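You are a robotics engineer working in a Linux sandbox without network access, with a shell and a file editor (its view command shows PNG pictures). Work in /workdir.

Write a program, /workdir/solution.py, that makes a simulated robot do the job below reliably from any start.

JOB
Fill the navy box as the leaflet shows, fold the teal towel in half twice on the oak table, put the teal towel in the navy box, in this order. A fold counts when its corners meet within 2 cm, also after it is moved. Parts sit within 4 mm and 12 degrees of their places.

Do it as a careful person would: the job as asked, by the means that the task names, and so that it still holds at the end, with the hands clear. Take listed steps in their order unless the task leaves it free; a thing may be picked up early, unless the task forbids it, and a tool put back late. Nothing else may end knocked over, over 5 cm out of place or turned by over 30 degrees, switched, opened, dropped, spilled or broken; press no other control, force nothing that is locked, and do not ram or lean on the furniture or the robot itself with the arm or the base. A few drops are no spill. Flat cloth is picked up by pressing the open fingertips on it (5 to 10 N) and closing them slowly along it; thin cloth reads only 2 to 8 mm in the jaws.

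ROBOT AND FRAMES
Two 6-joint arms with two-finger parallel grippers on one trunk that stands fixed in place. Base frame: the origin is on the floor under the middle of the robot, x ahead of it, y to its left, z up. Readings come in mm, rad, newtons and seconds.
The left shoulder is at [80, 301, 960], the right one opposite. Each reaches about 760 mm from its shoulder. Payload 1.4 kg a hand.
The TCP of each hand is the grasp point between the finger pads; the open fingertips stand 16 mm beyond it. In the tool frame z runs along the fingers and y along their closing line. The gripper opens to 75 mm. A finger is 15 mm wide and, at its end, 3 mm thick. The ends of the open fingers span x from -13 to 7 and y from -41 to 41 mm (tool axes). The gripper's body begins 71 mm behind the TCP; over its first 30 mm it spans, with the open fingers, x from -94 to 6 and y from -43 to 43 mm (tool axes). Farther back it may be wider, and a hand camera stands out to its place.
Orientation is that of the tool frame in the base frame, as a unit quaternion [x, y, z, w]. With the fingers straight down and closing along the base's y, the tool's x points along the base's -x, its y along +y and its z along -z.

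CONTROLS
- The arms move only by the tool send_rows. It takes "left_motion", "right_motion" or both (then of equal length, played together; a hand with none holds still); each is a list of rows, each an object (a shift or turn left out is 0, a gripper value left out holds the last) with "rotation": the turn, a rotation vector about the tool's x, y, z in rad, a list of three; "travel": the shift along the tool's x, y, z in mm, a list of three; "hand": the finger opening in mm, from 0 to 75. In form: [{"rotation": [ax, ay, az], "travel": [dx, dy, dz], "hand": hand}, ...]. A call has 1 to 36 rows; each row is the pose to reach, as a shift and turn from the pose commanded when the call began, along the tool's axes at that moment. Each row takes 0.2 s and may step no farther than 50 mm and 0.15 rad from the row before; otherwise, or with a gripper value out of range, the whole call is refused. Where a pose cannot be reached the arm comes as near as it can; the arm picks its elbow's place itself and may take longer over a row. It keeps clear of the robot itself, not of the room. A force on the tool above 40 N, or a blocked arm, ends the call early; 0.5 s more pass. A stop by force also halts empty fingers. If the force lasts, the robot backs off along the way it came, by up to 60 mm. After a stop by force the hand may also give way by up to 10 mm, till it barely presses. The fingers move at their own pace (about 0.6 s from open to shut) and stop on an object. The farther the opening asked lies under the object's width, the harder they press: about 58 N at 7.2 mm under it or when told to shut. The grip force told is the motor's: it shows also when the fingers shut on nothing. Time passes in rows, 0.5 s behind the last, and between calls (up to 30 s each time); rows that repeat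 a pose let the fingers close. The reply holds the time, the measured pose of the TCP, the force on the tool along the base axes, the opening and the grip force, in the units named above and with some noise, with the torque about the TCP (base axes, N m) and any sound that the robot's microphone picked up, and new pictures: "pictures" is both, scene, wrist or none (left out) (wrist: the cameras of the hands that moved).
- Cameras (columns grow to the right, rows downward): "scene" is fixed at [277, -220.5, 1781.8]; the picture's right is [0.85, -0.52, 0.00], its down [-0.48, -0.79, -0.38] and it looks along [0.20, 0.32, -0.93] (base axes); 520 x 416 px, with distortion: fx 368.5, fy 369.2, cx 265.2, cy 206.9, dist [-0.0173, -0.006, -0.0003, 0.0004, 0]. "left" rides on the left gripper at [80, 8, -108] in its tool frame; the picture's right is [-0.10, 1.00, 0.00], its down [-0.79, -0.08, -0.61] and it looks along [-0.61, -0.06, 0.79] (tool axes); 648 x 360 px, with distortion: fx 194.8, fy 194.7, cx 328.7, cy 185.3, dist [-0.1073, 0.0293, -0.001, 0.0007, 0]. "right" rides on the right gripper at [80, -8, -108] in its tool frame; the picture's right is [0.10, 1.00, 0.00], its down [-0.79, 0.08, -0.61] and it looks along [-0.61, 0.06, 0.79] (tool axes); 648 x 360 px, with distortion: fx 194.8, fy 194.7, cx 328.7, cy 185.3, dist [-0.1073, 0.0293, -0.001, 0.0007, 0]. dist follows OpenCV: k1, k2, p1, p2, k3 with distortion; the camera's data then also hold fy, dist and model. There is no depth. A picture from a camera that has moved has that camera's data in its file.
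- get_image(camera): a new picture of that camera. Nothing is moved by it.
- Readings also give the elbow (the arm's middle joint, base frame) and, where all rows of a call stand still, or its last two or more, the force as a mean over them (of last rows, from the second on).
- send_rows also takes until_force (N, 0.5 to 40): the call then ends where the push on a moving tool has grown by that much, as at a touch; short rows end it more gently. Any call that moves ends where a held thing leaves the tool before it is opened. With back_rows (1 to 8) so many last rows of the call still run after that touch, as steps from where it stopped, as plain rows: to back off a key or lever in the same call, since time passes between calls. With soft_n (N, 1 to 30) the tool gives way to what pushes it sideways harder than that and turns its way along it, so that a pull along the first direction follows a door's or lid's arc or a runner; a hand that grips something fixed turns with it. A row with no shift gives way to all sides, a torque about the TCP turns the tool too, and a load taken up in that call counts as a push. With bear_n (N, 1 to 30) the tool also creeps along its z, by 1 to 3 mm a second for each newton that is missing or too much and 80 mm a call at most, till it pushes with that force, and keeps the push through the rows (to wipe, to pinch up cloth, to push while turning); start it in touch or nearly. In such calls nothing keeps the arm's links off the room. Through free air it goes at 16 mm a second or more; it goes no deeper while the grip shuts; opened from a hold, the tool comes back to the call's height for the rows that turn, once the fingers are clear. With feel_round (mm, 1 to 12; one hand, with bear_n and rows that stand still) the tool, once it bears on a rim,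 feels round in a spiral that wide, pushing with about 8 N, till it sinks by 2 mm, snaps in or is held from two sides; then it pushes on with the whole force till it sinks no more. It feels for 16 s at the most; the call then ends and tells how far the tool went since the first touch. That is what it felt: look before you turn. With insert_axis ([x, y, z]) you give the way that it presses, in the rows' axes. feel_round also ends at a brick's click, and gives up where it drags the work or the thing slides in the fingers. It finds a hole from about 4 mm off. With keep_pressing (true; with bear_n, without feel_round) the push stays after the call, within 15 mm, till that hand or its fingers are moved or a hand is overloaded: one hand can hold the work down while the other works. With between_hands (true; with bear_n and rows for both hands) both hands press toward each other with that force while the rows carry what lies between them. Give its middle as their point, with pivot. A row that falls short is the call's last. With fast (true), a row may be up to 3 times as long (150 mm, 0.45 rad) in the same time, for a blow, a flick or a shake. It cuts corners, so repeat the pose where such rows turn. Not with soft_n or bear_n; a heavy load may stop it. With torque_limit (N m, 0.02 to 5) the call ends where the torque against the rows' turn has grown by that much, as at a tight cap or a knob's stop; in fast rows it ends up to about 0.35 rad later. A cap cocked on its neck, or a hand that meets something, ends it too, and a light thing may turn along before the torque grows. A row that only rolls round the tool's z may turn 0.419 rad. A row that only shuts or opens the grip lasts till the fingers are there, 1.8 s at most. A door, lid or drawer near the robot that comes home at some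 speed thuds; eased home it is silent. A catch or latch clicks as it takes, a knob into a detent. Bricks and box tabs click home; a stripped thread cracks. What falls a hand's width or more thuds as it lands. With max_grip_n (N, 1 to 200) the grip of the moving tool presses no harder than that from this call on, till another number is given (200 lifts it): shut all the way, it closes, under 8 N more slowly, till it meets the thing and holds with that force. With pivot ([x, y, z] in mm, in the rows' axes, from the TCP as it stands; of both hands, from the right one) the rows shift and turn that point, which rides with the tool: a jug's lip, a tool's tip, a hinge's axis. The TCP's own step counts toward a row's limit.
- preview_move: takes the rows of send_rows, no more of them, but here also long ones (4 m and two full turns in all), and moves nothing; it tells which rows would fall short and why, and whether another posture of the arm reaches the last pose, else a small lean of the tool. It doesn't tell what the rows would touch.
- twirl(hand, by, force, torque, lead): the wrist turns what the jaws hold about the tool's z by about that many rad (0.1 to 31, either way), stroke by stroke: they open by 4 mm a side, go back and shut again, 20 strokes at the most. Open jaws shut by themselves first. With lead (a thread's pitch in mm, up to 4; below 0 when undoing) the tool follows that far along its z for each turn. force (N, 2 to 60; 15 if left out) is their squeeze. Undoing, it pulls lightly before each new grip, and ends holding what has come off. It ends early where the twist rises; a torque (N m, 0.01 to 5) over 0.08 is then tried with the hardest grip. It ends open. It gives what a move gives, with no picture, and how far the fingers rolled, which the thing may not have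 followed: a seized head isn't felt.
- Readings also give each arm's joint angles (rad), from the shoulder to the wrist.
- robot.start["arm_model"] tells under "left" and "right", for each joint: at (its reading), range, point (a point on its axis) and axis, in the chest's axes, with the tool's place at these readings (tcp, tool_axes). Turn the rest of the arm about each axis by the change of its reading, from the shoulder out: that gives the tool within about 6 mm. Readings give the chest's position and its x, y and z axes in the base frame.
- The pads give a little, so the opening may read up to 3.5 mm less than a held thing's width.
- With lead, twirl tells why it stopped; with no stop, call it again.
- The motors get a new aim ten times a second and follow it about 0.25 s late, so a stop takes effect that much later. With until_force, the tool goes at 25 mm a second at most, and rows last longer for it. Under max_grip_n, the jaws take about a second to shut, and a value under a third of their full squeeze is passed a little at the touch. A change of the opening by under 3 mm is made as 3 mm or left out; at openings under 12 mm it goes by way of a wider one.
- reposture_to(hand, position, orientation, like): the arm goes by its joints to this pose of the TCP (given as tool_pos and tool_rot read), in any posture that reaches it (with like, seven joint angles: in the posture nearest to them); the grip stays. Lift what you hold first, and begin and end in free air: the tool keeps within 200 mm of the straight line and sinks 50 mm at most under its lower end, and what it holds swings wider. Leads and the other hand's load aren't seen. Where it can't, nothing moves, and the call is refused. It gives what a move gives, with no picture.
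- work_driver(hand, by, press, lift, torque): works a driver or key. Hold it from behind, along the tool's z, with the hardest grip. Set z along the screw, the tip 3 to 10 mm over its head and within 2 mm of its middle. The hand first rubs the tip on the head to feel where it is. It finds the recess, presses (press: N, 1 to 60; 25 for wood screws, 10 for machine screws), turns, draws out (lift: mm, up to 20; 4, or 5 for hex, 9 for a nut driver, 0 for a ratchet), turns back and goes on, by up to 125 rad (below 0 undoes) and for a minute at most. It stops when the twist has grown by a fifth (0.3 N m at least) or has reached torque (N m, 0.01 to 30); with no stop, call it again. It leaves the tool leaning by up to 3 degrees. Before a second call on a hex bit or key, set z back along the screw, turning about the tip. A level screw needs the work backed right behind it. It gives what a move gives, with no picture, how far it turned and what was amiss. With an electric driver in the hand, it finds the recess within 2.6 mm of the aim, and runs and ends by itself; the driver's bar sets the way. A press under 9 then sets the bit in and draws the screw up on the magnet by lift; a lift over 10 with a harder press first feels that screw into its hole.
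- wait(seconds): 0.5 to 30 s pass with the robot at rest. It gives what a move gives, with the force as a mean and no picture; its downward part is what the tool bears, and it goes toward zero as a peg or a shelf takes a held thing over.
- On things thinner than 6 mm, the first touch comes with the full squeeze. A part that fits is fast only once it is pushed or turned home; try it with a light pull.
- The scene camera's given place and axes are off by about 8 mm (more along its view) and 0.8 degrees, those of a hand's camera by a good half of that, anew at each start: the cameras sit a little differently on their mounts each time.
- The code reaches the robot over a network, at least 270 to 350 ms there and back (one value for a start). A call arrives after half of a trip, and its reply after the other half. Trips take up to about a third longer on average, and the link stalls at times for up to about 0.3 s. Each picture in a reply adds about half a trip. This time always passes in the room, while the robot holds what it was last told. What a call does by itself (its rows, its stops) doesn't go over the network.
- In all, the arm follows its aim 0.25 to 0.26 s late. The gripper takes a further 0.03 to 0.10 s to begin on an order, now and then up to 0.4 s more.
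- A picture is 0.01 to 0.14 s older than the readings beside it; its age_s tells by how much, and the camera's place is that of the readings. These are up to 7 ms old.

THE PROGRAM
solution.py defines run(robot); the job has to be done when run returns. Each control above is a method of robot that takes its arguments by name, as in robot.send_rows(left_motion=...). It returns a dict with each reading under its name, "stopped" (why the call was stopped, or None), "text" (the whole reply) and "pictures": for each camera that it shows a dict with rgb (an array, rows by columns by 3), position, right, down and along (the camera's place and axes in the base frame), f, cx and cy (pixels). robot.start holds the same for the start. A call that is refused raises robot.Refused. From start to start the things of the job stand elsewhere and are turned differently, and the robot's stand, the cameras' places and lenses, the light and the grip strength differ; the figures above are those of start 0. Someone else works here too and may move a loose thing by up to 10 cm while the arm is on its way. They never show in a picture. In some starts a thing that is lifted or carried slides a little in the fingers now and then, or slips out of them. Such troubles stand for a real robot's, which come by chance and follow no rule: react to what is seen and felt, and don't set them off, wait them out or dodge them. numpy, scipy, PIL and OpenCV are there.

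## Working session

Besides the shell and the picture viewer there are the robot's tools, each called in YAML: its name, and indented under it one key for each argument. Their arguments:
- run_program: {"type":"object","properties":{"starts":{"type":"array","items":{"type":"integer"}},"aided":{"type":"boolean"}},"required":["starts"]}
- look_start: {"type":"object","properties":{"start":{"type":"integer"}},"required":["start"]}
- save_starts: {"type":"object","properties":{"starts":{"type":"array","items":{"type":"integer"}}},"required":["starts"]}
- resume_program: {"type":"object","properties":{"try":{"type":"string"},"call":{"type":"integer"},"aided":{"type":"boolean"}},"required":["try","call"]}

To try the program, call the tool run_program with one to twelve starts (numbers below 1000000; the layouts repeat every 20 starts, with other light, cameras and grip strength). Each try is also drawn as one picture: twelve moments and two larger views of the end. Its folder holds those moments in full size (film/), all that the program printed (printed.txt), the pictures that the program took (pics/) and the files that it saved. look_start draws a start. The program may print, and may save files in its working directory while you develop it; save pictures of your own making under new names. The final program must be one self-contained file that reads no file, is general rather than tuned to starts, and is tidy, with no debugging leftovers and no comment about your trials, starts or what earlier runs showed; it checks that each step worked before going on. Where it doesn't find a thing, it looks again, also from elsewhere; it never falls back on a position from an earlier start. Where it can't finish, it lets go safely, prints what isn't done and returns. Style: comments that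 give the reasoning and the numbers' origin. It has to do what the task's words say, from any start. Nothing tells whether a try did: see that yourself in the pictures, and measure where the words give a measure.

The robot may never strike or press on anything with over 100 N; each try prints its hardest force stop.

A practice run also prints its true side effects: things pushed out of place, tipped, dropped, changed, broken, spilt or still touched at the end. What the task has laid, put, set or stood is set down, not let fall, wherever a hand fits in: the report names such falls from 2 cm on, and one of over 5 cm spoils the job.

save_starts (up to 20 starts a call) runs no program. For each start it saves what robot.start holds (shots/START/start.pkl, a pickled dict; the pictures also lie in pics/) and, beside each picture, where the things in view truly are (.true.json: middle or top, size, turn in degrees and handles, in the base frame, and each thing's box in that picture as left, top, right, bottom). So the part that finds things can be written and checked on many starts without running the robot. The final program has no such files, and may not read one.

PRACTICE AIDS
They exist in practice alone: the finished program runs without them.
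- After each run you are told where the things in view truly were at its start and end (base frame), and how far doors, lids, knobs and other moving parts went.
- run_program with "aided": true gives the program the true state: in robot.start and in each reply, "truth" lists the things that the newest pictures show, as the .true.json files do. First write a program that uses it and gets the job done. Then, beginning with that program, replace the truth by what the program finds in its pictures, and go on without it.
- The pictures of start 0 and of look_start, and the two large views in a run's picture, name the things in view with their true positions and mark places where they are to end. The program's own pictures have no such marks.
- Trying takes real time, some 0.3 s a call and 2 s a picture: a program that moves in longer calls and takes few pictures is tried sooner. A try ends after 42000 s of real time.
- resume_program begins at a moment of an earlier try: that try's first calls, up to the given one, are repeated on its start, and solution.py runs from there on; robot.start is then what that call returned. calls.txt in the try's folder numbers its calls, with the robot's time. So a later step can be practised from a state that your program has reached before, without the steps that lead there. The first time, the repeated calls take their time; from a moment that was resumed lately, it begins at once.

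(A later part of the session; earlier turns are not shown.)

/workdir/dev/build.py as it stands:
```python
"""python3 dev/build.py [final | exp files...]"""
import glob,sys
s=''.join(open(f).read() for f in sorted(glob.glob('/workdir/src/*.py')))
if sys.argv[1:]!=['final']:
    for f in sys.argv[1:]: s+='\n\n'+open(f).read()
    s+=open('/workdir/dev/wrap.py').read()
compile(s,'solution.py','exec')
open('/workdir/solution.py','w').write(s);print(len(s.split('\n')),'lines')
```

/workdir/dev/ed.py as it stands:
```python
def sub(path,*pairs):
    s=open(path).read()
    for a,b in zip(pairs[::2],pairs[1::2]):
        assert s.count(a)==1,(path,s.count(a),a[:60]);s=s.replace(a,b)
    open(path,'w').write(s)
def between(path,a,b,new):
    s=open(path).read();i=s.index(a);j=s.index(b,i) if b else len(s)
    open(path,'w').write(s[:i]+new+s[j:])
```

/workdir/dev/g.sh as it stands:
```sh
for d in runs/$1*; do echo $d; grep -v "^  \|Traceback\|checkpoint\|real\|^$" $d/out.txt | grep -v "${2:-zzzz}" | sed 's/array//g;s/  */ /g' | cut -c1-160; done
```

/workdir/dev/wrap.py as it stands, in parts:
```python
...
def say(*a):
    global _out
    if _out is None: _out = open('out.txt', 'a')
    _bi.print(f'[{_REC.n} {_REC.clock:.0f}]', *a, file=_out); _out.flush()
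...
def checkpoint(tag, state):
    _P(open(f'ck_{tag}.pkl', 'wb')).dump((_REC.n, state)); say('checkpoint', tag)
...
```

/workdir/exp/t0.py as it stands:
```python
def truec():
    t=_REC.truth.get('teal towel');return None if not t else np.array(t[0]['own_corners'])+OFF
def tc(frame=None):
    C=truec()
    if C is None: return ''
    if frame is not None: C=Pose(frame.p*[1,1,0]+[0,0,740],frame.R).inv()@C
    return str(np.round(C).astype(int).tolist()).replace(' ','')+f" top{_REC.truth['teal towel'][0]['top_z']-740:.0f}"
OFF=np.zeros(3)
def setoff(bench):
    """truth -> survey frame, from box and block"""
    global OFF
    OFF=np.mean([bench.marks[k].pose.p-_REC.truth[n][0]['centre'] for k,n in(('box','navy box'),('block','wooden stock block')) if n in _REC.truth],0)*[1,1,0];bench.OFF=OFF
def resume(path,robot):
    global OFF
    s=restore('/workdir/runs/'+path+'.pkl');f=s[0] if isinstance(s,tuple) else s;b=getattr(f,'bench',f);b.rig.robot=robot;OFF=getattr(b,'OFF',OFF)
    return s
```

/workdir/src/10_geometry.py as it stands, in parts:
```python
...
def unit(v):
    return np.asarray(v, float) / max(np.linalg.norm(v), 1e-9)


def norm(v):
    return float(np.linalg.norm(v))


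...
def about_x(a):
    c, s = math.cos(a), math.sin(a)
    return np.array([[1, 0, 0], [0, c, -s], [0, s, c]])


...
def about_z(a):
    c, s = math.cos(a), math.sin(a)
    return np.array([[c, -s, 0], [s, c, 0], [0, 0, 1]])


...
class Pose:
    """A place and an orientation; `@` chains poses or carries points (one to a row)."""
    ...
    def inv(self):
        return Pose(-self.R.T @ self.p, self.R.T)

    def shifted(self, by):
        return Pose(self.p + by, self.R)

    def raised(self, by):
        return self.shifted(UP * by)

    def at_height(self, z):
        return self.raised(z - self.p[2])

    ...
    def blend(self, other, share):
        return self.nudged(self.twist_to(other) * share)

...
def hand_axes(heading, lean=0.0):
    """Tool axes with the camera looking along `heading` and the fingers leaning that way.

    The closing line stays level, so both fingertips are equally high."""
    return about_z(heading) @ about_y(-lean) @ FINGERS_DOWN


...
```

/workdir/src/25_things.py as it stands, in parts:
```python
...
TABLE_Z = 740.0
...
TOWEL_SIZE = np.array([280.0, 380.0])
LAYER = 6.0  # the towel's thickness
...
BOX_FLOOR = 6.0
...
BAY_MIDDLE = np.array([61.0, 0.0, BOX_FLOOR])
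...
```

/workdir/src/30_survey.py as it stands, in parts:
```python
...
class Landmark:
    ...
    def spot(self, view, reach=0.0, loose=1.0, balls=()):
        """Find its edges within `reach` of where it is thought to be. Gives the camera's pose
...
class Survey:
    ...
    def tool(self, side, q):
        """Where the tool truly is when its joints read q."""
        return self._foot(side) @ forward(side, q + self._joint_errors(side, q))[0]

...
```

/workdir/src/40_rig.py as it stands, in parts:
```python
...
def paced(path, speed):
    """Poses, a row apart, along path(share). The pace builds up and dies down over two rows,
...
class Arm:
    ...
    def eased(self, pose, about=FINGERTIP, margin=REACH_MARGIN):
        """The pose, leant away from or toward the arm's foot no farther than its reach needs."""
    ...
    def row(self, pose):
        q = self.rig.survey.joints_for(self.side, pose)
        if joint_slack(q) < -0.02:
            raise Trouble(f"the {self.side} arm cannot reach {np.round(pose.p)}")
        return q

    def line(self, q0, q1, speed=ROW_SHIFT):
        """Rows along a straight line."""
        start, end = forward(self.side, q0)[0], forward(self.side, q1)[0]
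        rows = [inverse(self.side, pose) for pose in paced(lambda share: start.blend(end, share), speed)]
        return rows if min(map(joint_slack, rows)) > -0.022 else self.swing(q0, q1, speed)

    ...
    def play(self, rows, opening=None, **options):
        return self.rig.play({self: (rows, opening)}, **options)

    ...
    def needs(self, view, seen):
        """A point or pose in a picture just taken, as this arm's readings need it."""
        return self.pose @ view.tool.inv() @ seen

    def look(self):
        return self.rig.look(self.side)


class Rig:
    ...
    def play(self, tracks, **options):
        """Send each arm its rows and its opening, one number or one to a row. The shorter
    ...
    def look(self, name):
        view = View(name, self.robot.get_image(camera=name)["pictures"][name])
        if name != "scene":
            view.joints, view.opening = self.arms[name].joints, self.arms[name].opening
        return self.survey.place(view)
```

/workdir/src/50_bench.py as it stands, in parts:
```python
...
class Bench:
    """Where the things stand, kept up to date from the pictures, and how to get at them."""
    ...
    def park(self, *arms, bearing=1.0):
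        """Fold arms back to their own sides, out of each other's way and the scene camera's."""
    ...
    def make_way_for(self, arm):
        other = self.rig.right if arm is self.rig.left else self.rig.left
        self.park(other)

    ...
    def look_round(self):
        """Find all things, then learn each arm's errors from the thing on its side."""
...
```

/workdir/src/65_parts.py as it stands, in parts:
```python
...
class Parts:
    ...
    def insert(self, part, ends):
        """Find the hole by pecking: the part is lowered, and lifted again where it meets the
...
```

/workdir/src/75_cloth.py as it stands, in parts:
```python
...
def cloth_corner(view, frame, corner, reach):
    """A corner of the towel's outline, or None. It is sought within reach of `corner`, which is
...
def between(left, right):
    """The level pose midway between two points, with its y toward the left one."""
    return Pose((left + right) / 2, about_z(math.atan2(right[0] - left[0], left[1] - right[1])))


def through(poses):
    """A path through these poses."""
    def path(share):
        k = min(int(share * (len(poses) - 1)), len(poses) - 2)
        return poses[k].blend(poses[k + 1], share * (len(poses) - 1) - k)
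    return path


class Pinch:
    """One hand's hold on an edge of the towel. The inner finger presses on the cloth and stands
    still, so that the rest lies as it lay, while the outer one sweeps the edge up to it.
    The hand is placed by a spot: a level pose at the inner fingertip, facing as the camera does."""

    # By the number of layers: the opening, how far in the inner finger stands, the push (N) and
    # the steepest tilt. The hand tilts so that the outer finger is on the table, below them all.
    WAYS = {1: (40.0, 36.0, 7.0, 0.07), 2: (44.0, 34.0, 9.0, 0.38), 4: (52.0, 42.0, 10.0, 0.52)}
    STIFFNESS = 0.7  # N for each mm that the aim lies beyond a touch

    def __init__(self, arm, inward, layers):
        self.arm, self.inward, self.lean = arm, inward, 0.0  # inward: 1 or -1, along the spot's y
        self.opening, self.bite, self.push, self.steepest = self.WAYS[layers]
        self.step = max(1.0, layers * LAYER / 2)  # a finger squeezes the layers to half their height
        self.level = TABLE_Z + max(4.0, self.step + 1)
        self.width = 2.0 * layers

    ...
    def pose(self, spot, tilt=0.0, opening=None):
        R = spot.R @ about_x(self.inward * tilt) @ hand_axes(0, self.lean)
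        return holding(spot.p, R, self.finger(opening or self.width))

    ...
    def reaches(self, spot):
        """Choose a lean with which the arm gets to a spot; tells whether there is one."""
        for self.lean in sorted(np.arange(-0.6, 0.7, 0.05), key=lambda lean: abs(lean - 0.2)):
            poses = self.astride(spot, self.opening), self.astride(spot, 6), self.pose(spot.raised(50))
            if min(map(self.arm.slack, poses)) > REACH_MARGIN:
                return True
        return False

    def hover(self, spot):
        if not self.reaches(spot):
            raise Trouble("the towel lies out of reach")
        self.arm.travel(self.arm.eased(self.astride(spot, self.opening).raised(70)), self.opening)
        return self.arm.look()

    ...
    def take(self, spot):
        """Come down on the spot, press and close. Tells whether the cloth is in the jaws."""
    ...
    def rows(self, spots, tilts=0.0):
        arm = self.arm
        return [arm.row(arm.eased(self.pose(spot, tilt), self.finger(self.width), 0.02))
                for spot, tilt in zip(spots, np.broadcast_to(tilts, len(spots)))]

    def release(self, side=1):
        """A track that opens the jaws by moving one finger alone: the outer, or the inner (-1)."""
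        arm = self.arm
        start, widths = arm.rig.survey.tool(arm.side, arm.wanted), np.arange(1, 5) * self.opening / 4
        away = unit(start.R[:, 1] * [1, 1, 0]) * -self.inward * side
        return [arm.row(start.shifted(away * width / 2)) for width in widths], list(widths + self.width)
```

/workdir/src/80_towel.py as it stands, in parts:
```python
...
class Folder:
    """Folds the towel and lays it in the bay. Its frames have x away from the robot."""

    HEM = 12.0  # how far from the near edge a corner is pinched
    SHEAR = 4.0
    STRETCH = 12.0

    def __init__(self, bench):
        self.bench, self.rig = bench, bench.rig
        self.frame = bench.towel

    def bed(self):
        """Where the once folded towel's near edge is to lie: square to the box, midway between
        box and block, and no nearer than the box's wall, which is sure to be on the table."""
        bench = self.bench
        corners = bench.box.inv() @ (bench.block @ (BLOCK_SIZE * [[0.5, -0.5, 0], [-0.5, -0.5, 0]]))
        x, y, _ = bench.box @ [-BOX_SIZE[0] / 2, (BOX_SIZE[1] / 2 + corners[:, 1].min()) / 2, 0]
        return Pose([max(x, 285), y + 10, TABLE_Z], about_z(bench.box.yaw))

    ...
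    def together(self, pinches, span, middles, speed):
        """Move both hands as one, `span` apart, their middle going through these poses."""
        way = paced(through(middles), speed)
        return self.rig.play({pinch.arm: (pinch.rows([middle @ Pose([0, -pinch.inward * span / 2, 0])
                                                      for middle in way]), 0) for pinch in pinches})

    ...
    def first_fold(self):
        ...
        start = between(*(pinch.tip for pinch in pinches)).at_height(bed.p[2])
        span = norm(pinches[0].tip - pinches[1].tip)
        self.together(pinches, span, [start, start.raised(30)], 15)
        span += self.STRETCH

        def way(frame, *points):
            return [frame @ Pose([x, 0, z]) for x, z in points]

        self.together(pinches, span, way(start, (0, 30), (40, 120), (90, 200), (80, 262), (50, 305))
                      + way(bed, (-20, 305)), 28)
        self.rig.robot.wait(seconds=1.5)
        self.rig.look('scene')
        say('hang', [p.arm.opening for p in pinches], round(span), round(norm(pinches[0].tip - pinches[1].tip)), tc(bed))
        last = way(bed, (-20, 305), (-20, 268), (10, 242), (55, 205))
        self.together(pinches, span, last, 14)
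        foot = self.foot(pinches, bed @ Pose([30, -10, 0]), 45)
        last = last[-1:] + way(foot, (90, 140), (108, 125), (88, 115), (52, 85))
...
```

run_program:
  starts: [4,7,13]
  aided: true

```text
start 4: the program ran to its end; ended at 120 s after 60 calls; force stops 0; side effects: none; picture: runs/036_start4/film.png
truly, at the start (base frame, mm): white gift ball middle [363.0, 558.0, 761.0], turned 81.0 degrees; yellow gift ball middle [232.0, 397.0, 761.0], turned -93.0 degrees; pink gift ball middle [465.0, 548.0, 761.0], turned 68.0 degrees; orange golf tee middle [297.0, 391.0, 781.0], turned -98.0 degrees; orange golf tee middle [332.0, 387.0, 781.0], turned -98.0 degrees; orange golf tee middle [368.0, 383.0, 781.0], turned -98.0 degrees; orange golf tee middle [403.0, 378.0, 781.0], turned -98.0 degrees; silver pitch repairer middle [451.0, 370.0, 782.0], turned -98.0 degrees; red ball marker middle [500.0, 364.0, 766.0], turned -98.0 degrees; teal towel middle [363.0, 115.0, 743.0], its own corners [[207.0, 303.0, 743.0], [231.0, -76.0, 743.0], [510.0, -69.0, 743.0], [485.0, 311.0, 745.0]], 100% lying open; oak table top [540.0, 100.0, 740.0], turned -90.0 degrees; navy box top [461.0, -235.0, 746.0], turned -90.0 degrees; wooden stock block middle [407.0, 414.0, 751.0], turned -98.0 degrees; navy box middle [400.0, -235.0, 757.0], turned -90.0 degrees; leaflet middle [702.0, 101.0, 873.0], turned -86.0 degrees
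truly, at the end (base frame, mm): white gift ball middle [363.0, 558.0, 761.0], turned 81.0 degrees; yellow gift ball middle [232.0, 397.0, 761.0], turned -93.0 degrees; pink gift ball middle [465.0, 548.0, 761.0], turned 68.0 degrees; orange golf tee middle [297.0, 391.0, 781.0], turned -98.0 degrees; orange golf tee middle [332.0, 387.0, 781.0], turned -98.0 degrees; orange golf tee middle [368.0, 383.0, 781.0], turned -98.0 degrees; orange golf tee middle [403.0, 378.0, 781.0], turned -98.0 degrees; silver pitch repairer middle [451.0, 370.0, 782.0], turned -98.0 degrees; red ball marker middle [500.0, 364.0, 766.0], turned -98.0 degrees; teal towel middle [398.0, 112.0, 746.0], its own corners [[303.0, 294.0, 743.0], [317.0, -78.0, 743.0], [372.0, -74.0, 743.0], [363.0, 306.0, 743.0]], 59% lying open; oak table top [540.0, 100.0, 740.0], turned -90.0 degrees; navy box top [461.0, -235.0, 746.0], turned -90.0 degrees; wooden stock block middle [407.0, 414.0, 751.0], turned -98.0 degrees; navy box middle [400.0, -235.0, 757.0], turned -90.0 degrees

start 7: the program ran to its end; ended at 68 s after 34 calls; force stops 0; side effects: none; picture: runs/036_start7/film.png
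truly, at the start (base frame, mm): white gift ball middle [679.0, 74.0, 761.0], turned -90.0 degrees; yellow gift ball middle [656.0, -32.0, 761.0], turned 56.0 degrees; pink gift ball middle [439.0, 84.0, 761.0], turned -15.0 degrees; orange golf tee middle [280.0, -72.0, 781.0], turned -88.0 degrees; orange golf tee middle [315.0, -70.0, 781.0], turned -88.0 degrees; orange golf tee middle [351.0, -68.0, 781.0], turned -88.0 degrees; orange golf tee middle [387.0, -67.0, 781.0], turned -88.0 degrees; silver pitch repairer middle [435.0, -65.0, 782.0], turned -88.0 degrees; red ball marker middle [485.0, -63.0, 766.0], turned -88.0 degrees; teal towel middle [435.0, -338.0, 743.0], its own corners [[302.0, -132.0, 743.0], [282.0, -512.0, 743.0], [559.0, -538.0, 743.0], [580.0, -158.0, 745.0]], 100% lying open; oak table top [590.0, -350.0, 740.0], turned -90.0 degrees; navy box top [511.0, -685.0, 746.0], turned -90.0 degrees; wooden stock block middle [384.0, -30.0, 751.0], turned -88.0 degrees
truly, at the end (base frame, mm): white gift ball middle [679.0, 74.0, 761.0], turned -90.0 degrees; yellow gift ball middle [656.0, -32.0, 761.0], turned 56.0 degrees; pink gift ball middle [439.0, 84.0, 761.0], turned -15.0 degrees; orange golf tee middle [280.0, -72.0, 781.0], turned -88.0 degrees; orange golf tee middle [315.0, -70.0, 781.0], turned -88.0 degrees; orange golf tee middle [351.0, -68.0, 781.0], turned -88.0 degrees; orange golf tee middle [387.0, -67.0, 781.0], turned -88.0 degrees; silver pitch repairer middle [435.0, -65.0, 782.0], turned -88.0 degrees; red ball marker middle [485.0, -63.0, 766.0], turned -88.0 degrees; teal towel middle [435.0, -338.0, 743.0], its own corners [[302.0, -132.0, 743.0], [282.0, -512.0, 743.0], [559.0, -538.0, 743.0], [580.0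, -158.0, 745.0]], 100% lying open; oak table top [590.0, -350.0, 740.0], turned -90.0 degrees; navy box top [511.0, -685.0, 746.0], turned -90.0 degrees; navy box middle [450.0, -685.0, 757.0], turned -90.0 degrees
h.rig.look('scene');checkpoint('f1',f)
                    ~~~~~~~~~~~~^^
  File "solution.py", line 1955, in first_fold
    self.take_corners(pinches)
    ~~~~~~~~~~~~~~~~~^^^^^^^^^
  File "solution.py", line 1928, in take_corners
    view = pinch.hover(spot)
  File "solution.py", line 1858, in hover
    raise Trouble("the towel lies out of reach")
<run_path>.Trouble: the towel lies out of reach

start 13: the program ran to its end; ended at 130 s after 62 calls; force stops 0; side effects: none; picture: runs/036_start13/film.png
truly, at the start (base frame, mm): white gift ball middle [630.0, 428.0, 761.0], turned -135.0 degrees; yellow gift ball middle [341.0, 489.0, 761.0], turned 105.0 degrees; pink gift ball middle [379.0, 405.0, 773.0], turned -93.0 degrees; orange golf tee middle [344.0, 337.0, 781.0], turned -93.0 degrees; orange golf tee middle [379.0, 336.0, 781.0], turned -93.0 degrees; orange golf tee middle [415.0, 334.0, 781.0], turned -93.0 degrees; orange golf tee middle [451.0, 332.0, 781.0], turned -93.0 degrees; silver pitch repairer middle [499.0, 329.0, 782.0], turned -93.0 degrees; red ball marker middle [549.0, 326.0, 766.0], turned -93.0 degrees; teal towel middle [563.0, 71.0, 743.0], its own corners [[404.0, 256.0, 743.0], [435.0, -123.0, 743.0], [713.0, -110.0, 743.0], [682.0, 269.0, 745.0]], 100% lying open; oak table top [640.0, 50.0, 740.0], turned -90.0 degrees; navy box top [561.0, -285.0, 746.0], turned -90.0 degrees; navy box middle [500.0, -285.0, 757.0], turned -90.0 degrees; wooden stock block middle [452.0, 369.0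, 751.0], turned -93.0 degrees
truly, at the end (base frame, mm): white gift ball middle [630.0, 428.0, 761.0], turned -135.0 degrees; yellow gift ball middle [341.0, 489.0, 761.0], turned 105.0 degrees; pink gift ball middle [379.0, 405.0, 773.0], turned -93.0 degrees; orange golf tee middle [344.0, 337.0, 781.0], turned -93.0 degrees; orange golf tee middle [379.0, 336.0, 781.0], turned -93.0 degrees; orange golf tee middle [415.0, 334.0, 781.0], turned -93.0 degrees; orange golf tee middle [451.0, 332.0, 781.0], turned -93.0 degrees; silver pitch repairer middle [499.0, 329.0, 782.0], turned -93.0 degrees; red ball marker middle [549.0, 326.0, 766.0], turned -93.0 degrees; teal towel middle [428.0, 61.0, 747.0], its own corners [[356.0, 238.0, 750.0], [373.0, -122.0, 759.0], [385.0, -117.0, 743.0], [362.0, 252.0, 743.0]], 52% lying open; oak table top [640.0, 50.0, 740.0], turned -90.0 degrees; navy box top [561.0, -285.0, 746.0], turned -90.0 degrees; wooden stock block middle [452.0, 369.0, 751.0], turned -93.0 degrees; navy box middle [500.0, -285.0, 757.0], turned -90.0 degrees
```

```bash
cd /workdir && sh dev/g.sh 036 corner
```

```text
runs/036_start13
[38 84] take True 5.6 0.2 [-1.48 1.73 6.36] [ 4.81 3.92 -1.18]
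[44 98] take True 4.2 0.2 [-0.98 -1.83 3.54] [ 6.06 -0.91 2.81]
[48 106] hang [5.2, 4.2] 314 309 [[-30,160,309],[-30,-157,308],[46,-190,85],[34,183,82]] top324
[50 110] foot None
[51 110] foot None
[51 110] true [[13,169,210],[18,-146,209],[34,-176,3],[-4,192,3]] top223
[53 115] foot [ -3.02 185.66 -1. ]
[54 115] foot None
[54 115] true [[40,161,89],[47,-157,88],[36,-180,3],[-6,187,3]] top101
[55 120] at [([ -2.15, 155.88, 7.46]), ([ 2.13, -153.67, 10.48])] 156.85419100990057
[56 120] held [[-2,157,14],[11,-160,14],[24,-179,3],[-2,189,3]] top27
[60 124] fold1 [[-8,175,10],[8,-185,19],[20,-180,3],[-2,189,3]] top25
runs/036_start4
[35 73] take True 4.3 -0.4 [0.18 1.2 2.93] [-6.43 2.99 4.7 ]
[42 88] take True 3.9 -0.3 [ 0.51 -1.18 4.77] [-3.16 -1.05 2.74]
[46 96] hang [4.3, 3.9] 312 310 [[-29,159,299],[-25,-159,302],[47,-183,89],[-8,189,114]] top333
[48 100] foot None
[49 100] foot None
[49 100] true [[15,167,204],[20,-144,205],[66,-182,3],[52,198,4]] top224
[51 105] foot None
[52 105] foot None
[52 105] true [[41,159,84],[48,-158,84],[66,-183,3],[52,197,3]] top98
[53 109] at [([ -1.65, 153.77, 10.06]), ([ 1.25, -152.98, 9.67])] 155.8076429959848
[54 109] held [[2,155,10],[9,-161,10],[66,-183,3],[52,197,3]] top25
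[58 114] fold1 [[-8,185,3],[9,-187,3],[64,-183,3],[52,197,3]] top23
runs/036_start7
<run_path>.Trouble: the towel lies out of reach
```

```bash
cd /workdir && python3 - <<'E'
import sys;sys.path.insert(0,'dev')
from ed import *
sub('src/75_cloth.py','''        self.arm, self.inward, self.lean = arm, inward, 0.0  # inward: 1 or -1, along the spot's y''',
'''        self.arm, self.inward = arm, inward  # inward: 1 or -1, along the spot's y
        self.lean = self.heading = 0.0''',
'''        R = spot.R @ about_x(self.inward * tilt) @ hand_axes(0, self.lean)''','''        R = spot.R @ about_z(self.heading) @ about_x(self.inward * tilt) @ hand_axes(0, self.lean)''',
'''        """Choose a lean with which the arm gets to a spot; tells whether there is one."""
        for self.lean in sorted(np.arange(-0.6, 0.7, 0.05), key=lambda lean: abs(lean - 0.2)):''',
'''        """Choose a lean and heading with which the arm gets to a spot; tells whether there are any."""
        ways = itertools.product(np.arange(-0.6, 0.7, 0.05), (0.0, 0.2, -0.2, 0.4, -0.4))
        for self.lean, self.heading in sorted(ways, key=lambda way: abs(way[0] - 0.2) + 4 * abs(way[1])):''',
'2: (44.0, 34.0, 9.0, 0.38)','2: (48.0, 40.0, 9.0, 0.38)')
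between('src/75_cloth.py','    def release',None,'''    def follow(self, points, speed):
        """Carry the cloth through pairs of a spot and a tilt."""
        way = paced(through([spot @ Pose(R=about_x(tilt)) for spot, tilt in points]), speed)
        tilts = [math.asin(pose.R[2, 1]) for pose in way]
        return self.arm.play(self.rows([pose @ Pose(R=about_x(-tilt)) for pose, tilt in zip(way, tilts)], tilts), 0)

    def release(self, by, side=1):
        """A track that opens the jaws by moving one finger alone: the outer, or the inner (-1)."""
        arm = self.arm
        start, widths = arm.rig.survey.tool(arm.side, arm.wanted), np.arange(1, 5) * by / 4
        away = unit(start.R[:, 1] * [1, 1, 0]) * -self.inward * side
        return [arm.row(start.shifted(away * width / 2)) for width in widths], list(widths + self.width)

    def rise(self):
        """A track that lifts the open fingers clear."""
        arm = self.arm
        return arm.line(arm.wanted, arm.row(arm.eased(arm.pose.raised(80))), 15), None
''')
between('src/80_towel.py','        self.together(pinches, span, way(start',None,'''        self.together(pinches, span, way(start, (0, 30), (40, 120), (90, 200), (70, 262), (40, 285))
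                      + way(bed, (-45, 285)), 28)
        self.rig.robot.wait(seconds=1.5)
        last = way(bed, (-45, 285), (-45, 245), (-10, 222), (45, 195), (110, 145))
        self.together(pinches, span, last, 14)
        foot = self.foot(pinches, bed @ Pose([50, -10, 0]), 60)
        last = last[-1:] + way(foot, (108, 125), (88, 115), (52, 85))
        self.together(pinches, span, last, 14)
        foot = self.foot(pinches, foot, 30)
        goal = foot @ Pose([self.HEM, -self.SHEAR, 0])
        self.together(pinches, span, last[-1:] + way(goal, (12, 50), (0, 18), (0, 12)), 8)
        checkpoint('f1held', (self, pinches))
        self.rig.play({pinch.arm: pinch.release(44) for pinch in pinches})
        self.rig.play({pinch.arm: pinch.rise() for pinch in pinches})
        self.frame = (foot @ Pose([70, 0, 0])).at_height(TABLE_Z)
        for pinch in pinches:
            pinch.arm.look()
        say('fold1', bed.inv() @ foot.p, round(math.degrees(foot.yaw), 1), tc(foot))

    def second_fold(self):
        """One hand takes the strip's left end and turns it over onto the right end."""
        half = TOWEL_SIZE[1] / 2
        left, right = np.array([-70, half, LAYER]), np.array([-70, -half, LAYER])
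        for arm in self.rig.arms.values():
            pinch = Pinch(arm, -1, 2)
            inset = np.array([60, -pinch.bite, 0])
            start, end = ((self.frame @ Pose((left + inset) * [1, sign, 1])).at_height(pinch.level) for sign in (1, -1))
            if pinch.reaches(end) and pinch.reaches(start):
                break
        self.bench.make_way_for(arm)
        view = pinch.hover(start)
        seen = cloth_corner(view, self.frame, left, 30)
        say('left', arm.side, self.frame.inv() @ seen)
        start = Pose(arm.needs(view, seen) + start.R @ inset, start.R).at_height(pinch.level)
        ok = pinch.take(start)
        say('take', ok, arm.opening, round(pinch.lean, 2), arm.force, pinch.tip - start.p)

        def arc(degrees, tilt):
            angle, radius = math.radians(degrees), norm(end.p - start.p) / 2
            return start.blend(end, (1 - math.cos(angle)) / 2).raised(0.9 * radius * math.sin(angle)), tilt

        last = [(start, pinch.steepest), arc(10, pinch.steepest), arc(30, 0.31), arc(55, 0.25), arc(75, 0.2),
                arc(95, 0.2), arc(115, 0.2), arc(130, 0.2)]
        pinch.follow(last, 14)
        view = arm.look()
        seen = cloth_corner(view, self.frame, right, 30)
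        say('right', None if seen is None else self.frame.inv() @ seen, arm.opening, tc(self.frame))
        corner = self.frame @ right if seen is None else arm.needs(view, seen)
        end = Pose(corner + end.R @ (inset * [1, -1, 1] + [0, self.SHORT, 0]), end.R).at_height(pinch.level)
        checkpoint('f2arc', (self, pinch, start, end, last))
        pinch.follow(last[-1:] + [arc(155, 0.2), (end.raised(30), 0.2), (end.raised(16), 0.2)], 10)
        say('at', end.inv() @ pinch.tip)
        self.rig.play({arm: pinch.release(32, -1)})
        self.rig.play({arm: pinch.rise()})
        arm.look()
        self.frame = (Pose(corner, end.R) @ Pose([70, 95, 0])).at_height(TABLE_Z)
        say('fold2', tc(self.frame @ Pose([-70, -95, 0])))

    def lay_in_box(self):
        bench = self.bench
        pinch = Pinch(bench.filler, 1, 4)
        arm, corner = pinch.arm, np.array([-70, -95, 2 * LAYER])
        inset = np.array([60, pinch.bite, 0])
        bench.make_way_for(arm)
        start = (self.frame @ Pose(corner + inset)).at_height(pinch.level)
        view = pinch.hover(start)
        seen = cloth_corner(view, self.frame, corner, 30)
        say('stack', self.frame.inv() @ seen, tc(self.frame @ Pose([-70, -95, 0])))
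        start = Pose(arm.needs(view, seen) + start.R @ inset, start.R).at_height(pinch.level)
        ok = pinch.take(start)
        say('take', ok, arm.opening, round(pinch.lean, 2), arm.force, pinch.tip - start.p)
        end = (bench.box @ Pose(BAY_MIDDLE + corner + inset)).at_height(TABLE_Z + BOX_FLOOR + 8)

        def way(frame, *points):
            return [(frame @ Pose([0, y, z]), tilt) for y, z, tilt in points]

        pinch.follow(way(start, (0, 0, 0.52), (3, 30, 0.44), (30, 110, 0.26), (50, 200, 0.17)), 14)
        pinch.follow(way(start, (50, 200, 0.17)) + way(end, (148, 200, 0.17)), 20)
        pinch.follow(way(end, (148, 200, 0.17), (138, 150, 0.17), (93, 115, 0.2), (25, 55, 0.26), (0, 22, 0.26)), 11)
        self.rig.play({arm: pinch.release(32)})
        self.rig.play({arm: pinch.rise()})
        arm.look()
        say('boxed', tc(bench.box @ Pose(BAY_MIDDLE + corner)))
''')
sub('src/80_towel.py','    STRETCH = 12.0\n','    STRETCH = 12.0\n    SHORT = 4.0\n')
E
cat > exp/t1.py <<'E'
def run(robot):
    bench=Bench(robot);bench.look_round();setoff(bench);checkpoint('look',bench)
    f=Folder(bench);f.first_fold();checkpoint('f1',f);f.second_fold();checkpoint('f2',f);f.lay_in_box();bench.park();bench.rig.look('scene')
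E
python3 dev/build.py exp/t0.py exp/t1.py
```

```text
2159 lines
```

run_program:
  starts: [4,7,13]
  aided: true

```text
start 4: the program ran to its end; ended at 197 s after 91 calls; force stops 0; side effects: none; picture: runs/037_start4/film.png
truly, at the start (base frame, mm): white gift ball middle [363.0, 558.0, 761.0], turned 81.0 degrees; yellow gift ball middle [232.0, 397.0, 761.0], turned -93.0 degrees; pink gift ball middle [465.0, 548.0, 761.0], turned 68.0 degrees; orange golf tee middle [297.0, 391.0, 781.0], turned -98.0 degrees; orange golf tee middle [332.0, 387.0, 781.0], turned -98.0 degrees; orange golf tee middle [368.0, 383.0, 781.0], turned -98.0 degrees; orange golf tee middle [403.0, 378.0, 781.0], turned -98.0 degrees; silver pitch repairer middle [451.0, 370.0, 782.0], turned -98.0 degrees; red ball marker middle [500.0, 364.0, 766.0], turned -98.0 degrees; teal towel middle [363.0, 115.0, 743.0], its own corners [[207.0, 303.0, 743.0], [231.0, -76.0, 743.0], [510.0, -69.0, 743.0], [485.0, 311.0, 745.0]], 100% lying open; oak table top [540.0, 100.0, 740.0], turned -90.0 degrees; navy box top [461.0, -235.0, 746.0], turned -90.0 degrees; wooden stock block middle [407.0, 414.0, 751.0], turned -98.0 degrees; navy box middle [400.0, -235.0, 757.0], turned -90.0 degrees; leaflet middle [702.0, 101.0, 873.0], turned -86.0 degrees
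truly, at the end (base frame, mm): white gift ball middle [363.0, 558.0, 761.0], turned 81.0 degrees; yellow gift ball middle [232.0, 397.0, 761.0], turned -93.0 degrees; pink gift ball middle [465.0, 548.0, 761.0], turned 68.0 degrees; orange golf tee middle [297.0, 391.0, 781.0], turned -98.0 degrees; orange golf tee middle [332.0, 387.0, 781.0], turned -98.0 degrees; orange golf tee middle [368.0, 383.0, 781.0], turned -98.0 degrees; orange golf tee middle [403.0, 378.0, 781.0], turned -98.0 degrees; silver pitch repairer middle [451.0, 370.0, 782.0], turned -98.0 degrees; red ball marker middle [500.0, 364.0, 766.0], turned -98.0 degrees; teal towel middle [451.0, -231.0, 759.0], its own corners [[399.0, -341.0, 758.0], [406.0, -325.0, 753.0], [402.0, -319.0, 749.0], [401.0, -328.0, 770.0]], 27% lying open; oak table top [540.0, 100.0, 740.0], turned -90.0 degrees; navy box top [461.0, -235.0, 746.0], turned -90.0 degrees; wooden stock block middle [407.0, 414.0, 751.0], turned -98.0 degrees; navy box middle [400.0, -235.0, 757.0], turned -90.0 degrees

start 7: the program ran to its end; ended at 72 s after 34 calls; force stops 0; side effects: none; picture: runs/037_start7/film.png
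truly, at the start (base frame, mm): white gift ball middle [679.0, 74.0, 761.0], turned -90.0 degrees; yellow gift ball middle [656.0, -32.0, 761.0], turned 56.0 degrees; pink gift ball middle [439.0, 84.0, 761.0], turned -15.0 degrees; orange golf tee middle [280.0, -72.0, 781.0], turned -88.0 degrees; orange golf tee middle [315.0, -70.0, 781.0], turned -88.0 degrees; orange golf tee middle [351.0, -68.0, 781.0], turned -88.0 degrees; orange golf tee middle [387.0, -67.0, 781.0], turned -88.0 degrees; silver pitch repairer middle [435.0, -65.0, 782.0], turned -88.0 degrees; red ball marker middle [485.0, -63.0, 766.0], turned -88.0 degrees; teal towel middle [435.0, -338.0, 743.0], its own corners [[302.0, -132.0, 743.0], [282.0, -512.0, 743.0], [559.0, -538.0, 743.0], [580.0, -158.0, 745.0]], 100% lying open; oak table top [590.0, -350.0, 740.0], turned -90.0 degrees; navy box top [511.0, -685.0, 746.0], turned -90.0 degrees; wooden stock block middle [384.0, -30.0, 751.0], turned -88.0 degrees
truly, at the end (base frame, mm): white gift ball middle [679.0, 74.0, 761.0], turned -90.0 degrees; yellow gift ball middle [656.0, -32.0, 761.0], turned 56.0 degrees; pink gift ball middle [439.0, 84.0, 761.0], turned -15.0 degrees; orange golf tee middle [280.0, -72.0, 781.0], turned -88.0 degrees; orange golf tee middle [315.0, -70.0, 781.0], turned -88.0 degrees; orange golf tee middle [351.0, -68.0, 781.0], turned -88.0 degrees; orange golf tee middle [387.0, -67.0, 781.0], turned -88.0 degrees; silver pitch repairer middle [435.0, -65.0, 782.0], turned -88.0 degrees; red ball marker middle [485.0, -63.0, 766.0], turned -88.0 degrees; teal towel middle [435.0, -338.0, 743.0], its own corners [[302.0, -132.0, 743.0], [282.0, -512.0, 743.0], [559.0, -538.0, 743.0], [580.0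, -158.0, 745.0]], 100% lying open; oak table top [590.0, -350.0, 740.0], turned -90.0 degrees; navy box top [511.0, -685.0, 746.0], turned -90.0 degrees; navy box middle [450.0, -685.0, 757.0], turned -90.0 degrees
);bench.park();bench.rig.look('scene')
                    ~~~~~~~~~~~~^^
  File "solution.py", line 1969, in first_fold
    self.take_corners(pinches)
    ~~~~~~~~~~~~~~~~~^^^^^^^^^
  File "solution.py", line 1942, in take_corners
    view = pinch.hover(spot)
  File "solution.py", line 1860, in hover
    raise Trouble("the towel lies out of reach")
<run_path>.Trouble: the towel lies out of reach

start 13: the program ran to its end; ended at 130 s after 61 calls; force stops 0; side effects: none; picture: runs/037_start13/film.png
truly, at the start (base frame, mm): white gift ball middle [630.0, 428.0, 761.0], turned -135.0 degrees; yellow gift ball middle [341.0, 489.0, 761.0], turned 105.0 degrees; pink gift ball middle [379.0, 405.0, 773.0], turned -93.0 degrees; orange golf tee middle [344.0, 337.0, 781.0], turned -93.0 degrees; orange golf tee middle [379.0, 336.0, 781.0], turned -93.0 degrees; orange golf tee middle [415.0, 334.0, 781.0], turned -93.0 degrees; orange golf tee middle [451.0, 332.0, 781.0], turned -93.0 degrees; silver pitch repairer middle [499.0, 329.0, 782.0], turned -93.0 degrees; red ball marker middle [549.0, 326.0, 766.0], turned -93.0 degrees; teal towel middle [563.0, 71.0, 743.0], its own corners [[404.0, 256.0, 743.0], [435.0, -123.0, 743.0], [713.0, -110.0, 743.0], [682.0, 269.0, 745.0]], 100% lying open; oak table top [640.0, 50.0, 740.0], turned -90.0 degrees; navy box top [561.0, -285.0, 746.0], turned -90.0 degrees; navy box middle [500.0, -285.0, 757.0], turned -90.0 degrees; wooden stock block middle [452.0, 369.0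, 751.0], turned -93.0 degrees
truly, at the end (base frame, mm): white gift ball middle [630.0, 428.0, 761.0], turned -135.0 degrees; yellow gift ball middle [341.0, 489.0, 761.0], turned 105.0 degrees; pink gift ball middle [379.0, 405.0, 773.0], turned -93.0 degrees; orange golf tee middle [344.0, 337.0, 781.0], turned -93.0 degrees; orange golf tee middle [379.0, 336.0, 781.0], turned -93.0 degrees; orange golf tee middle [415.0, 334.0, 781.0], turned -93.0 degrees; orange golf tee middle [451.0, 332.0, 781.0], turned -93.0 degrees; silver pitch repairer middle [499.0, 329.0, 782.0], turned -93.0 degrees; red ball marker middle [549.0, 326.0, 766.0], turned -93.0 degrees; teal towel middle [437.0, 61.0, 746.0], its own corners [[380.0, 244.0, 749.0], [389.0, -123.0, 749.0], [359.0, -128.0, 743.0], [364.0, 253.0, 743.0]], 57% lying open; oak table top [640.0, 50.0, 740.0], turned -90.0 degrees; navy box top [561.0, -285.0, 746.0], turned -90.0 degrees; wooden stock block middle [452.0, 369.0, 751.0], turned -93.0 degrees; leaflet middle [838.0, 131.0, 873.0], turned -88.0 degrees; navy box middle [500.0, -285.0, 757.0], turned -90.0 degrees
 second_fold
    say('left', arm.side, self.frame.inv() @ seen)
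                          ~~~~~~~~~~~~~~~~~^~~~~~
  File "solution.py", line 67, in __matmul__
    return np.asarray(other, float) @ self.R.T + self.p
           ~~~~~~~~~~~~~~~~~~~~~~~~~^~~~~~~~~~
ValueError: matmul: Input operand 0 does not have enough dimensions (has 0, gufunc core with signature (n?,k),(k,m?)->(n?,m?) requires 1)
```

```bash
cd /workdir && sh dev/g.sh 037 corner
```

```text
runs/037_start13
[37 82] take True 3.8 0.2 [-0.89 1.09 5.08] [ 4.85 4.81 -0.46]
[44 96] take True 3.8 0.2 [-1.21 -1.82 3.72] [ 6.33 -3.05 2.8 ]
[49 109] foot None
[50 109] foot None
[50 109] true [[48,170,148],[52,-150,142],[-22,-189,3],[-44,190,3]] top162
[52 114] foot None
[53 114] foot None
[53 114] true [[40,162,89],[46,-162,82],[-26,-193,3],[-23,188,3]] top102
[58 122] fold1 [ 50. -10. 0.] -0.3 [[-7,179,9],[4,-188,9],[-26,-193,3],[-23,188,3]] top19
ValueError: matmul: Input operand 0 does not have enough dimensions (has 0, gufunc core with signature (n?,k),(k,m?)->(n?,m?) requires 1)
runs/037_start4
[40 84] take True 3.9 -0.4 [0.23 0.52 2.21] [-1.34 1.49 4.58]
[46 98] take True 3.5 -0.3 [-0.48 -1.14 2.67] [-1.04 -2.66 4.61]
[51 110] foot [-25.82 196.46 -1. ]
[52 110] foot [ -26.32 -179.19 -1. ]
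[52 110] true [[49,167,143],[52,-144,145],[-25,-182,3],[-21,199,3]] top162
[54 114] foot [ 1.44 186.12 -1. ]
[55 114] foot [ 0.46 -187.07 -1. ]
[55 114] true [[40,157,85],[46,-157,80],[1,-191,3],[6,191,3]] top98
[60 122] fold1 [24.88 -1.84 0. ] -0.6 [[-1,180,8],[5,-184,9],[-1,-190,3],[5,191,3]] top20
[63 130] left left [-68.83 187.59 6. ]
[68 140] take True 8.6 0.2 [-0.72 2.61 7.58] [5.2 4.1 0.26]
[70 146] right [ -70.15 -187.82 6. ] 8.6 [[-66,-59,118],[-66,-177,9],[-72,-182,3],[-28,-45,103]] top126
[71 150] at [ 1.78 -3.82 20.21]
[74 154] fold2 [[-5,-4,18],[4,10,8],[-2,7,3],[2,7,24]] top37
[77 164] stack [-74.6 -94.48 12. ] [[-5,-4,18],[4,10,8],[-2,7,3],[2,7,24]] top37
[83 176] take True 8.2 0.2 [-0.51 -1.33 4.16] [9.66 6.59 2.67]
[89 193] boxed [[8,-13,18],[15,3,13],[11,9,9],[10,0,30]] top43
runs/037_start7
<run_path>.Trouble: the towel lies out of reach
```

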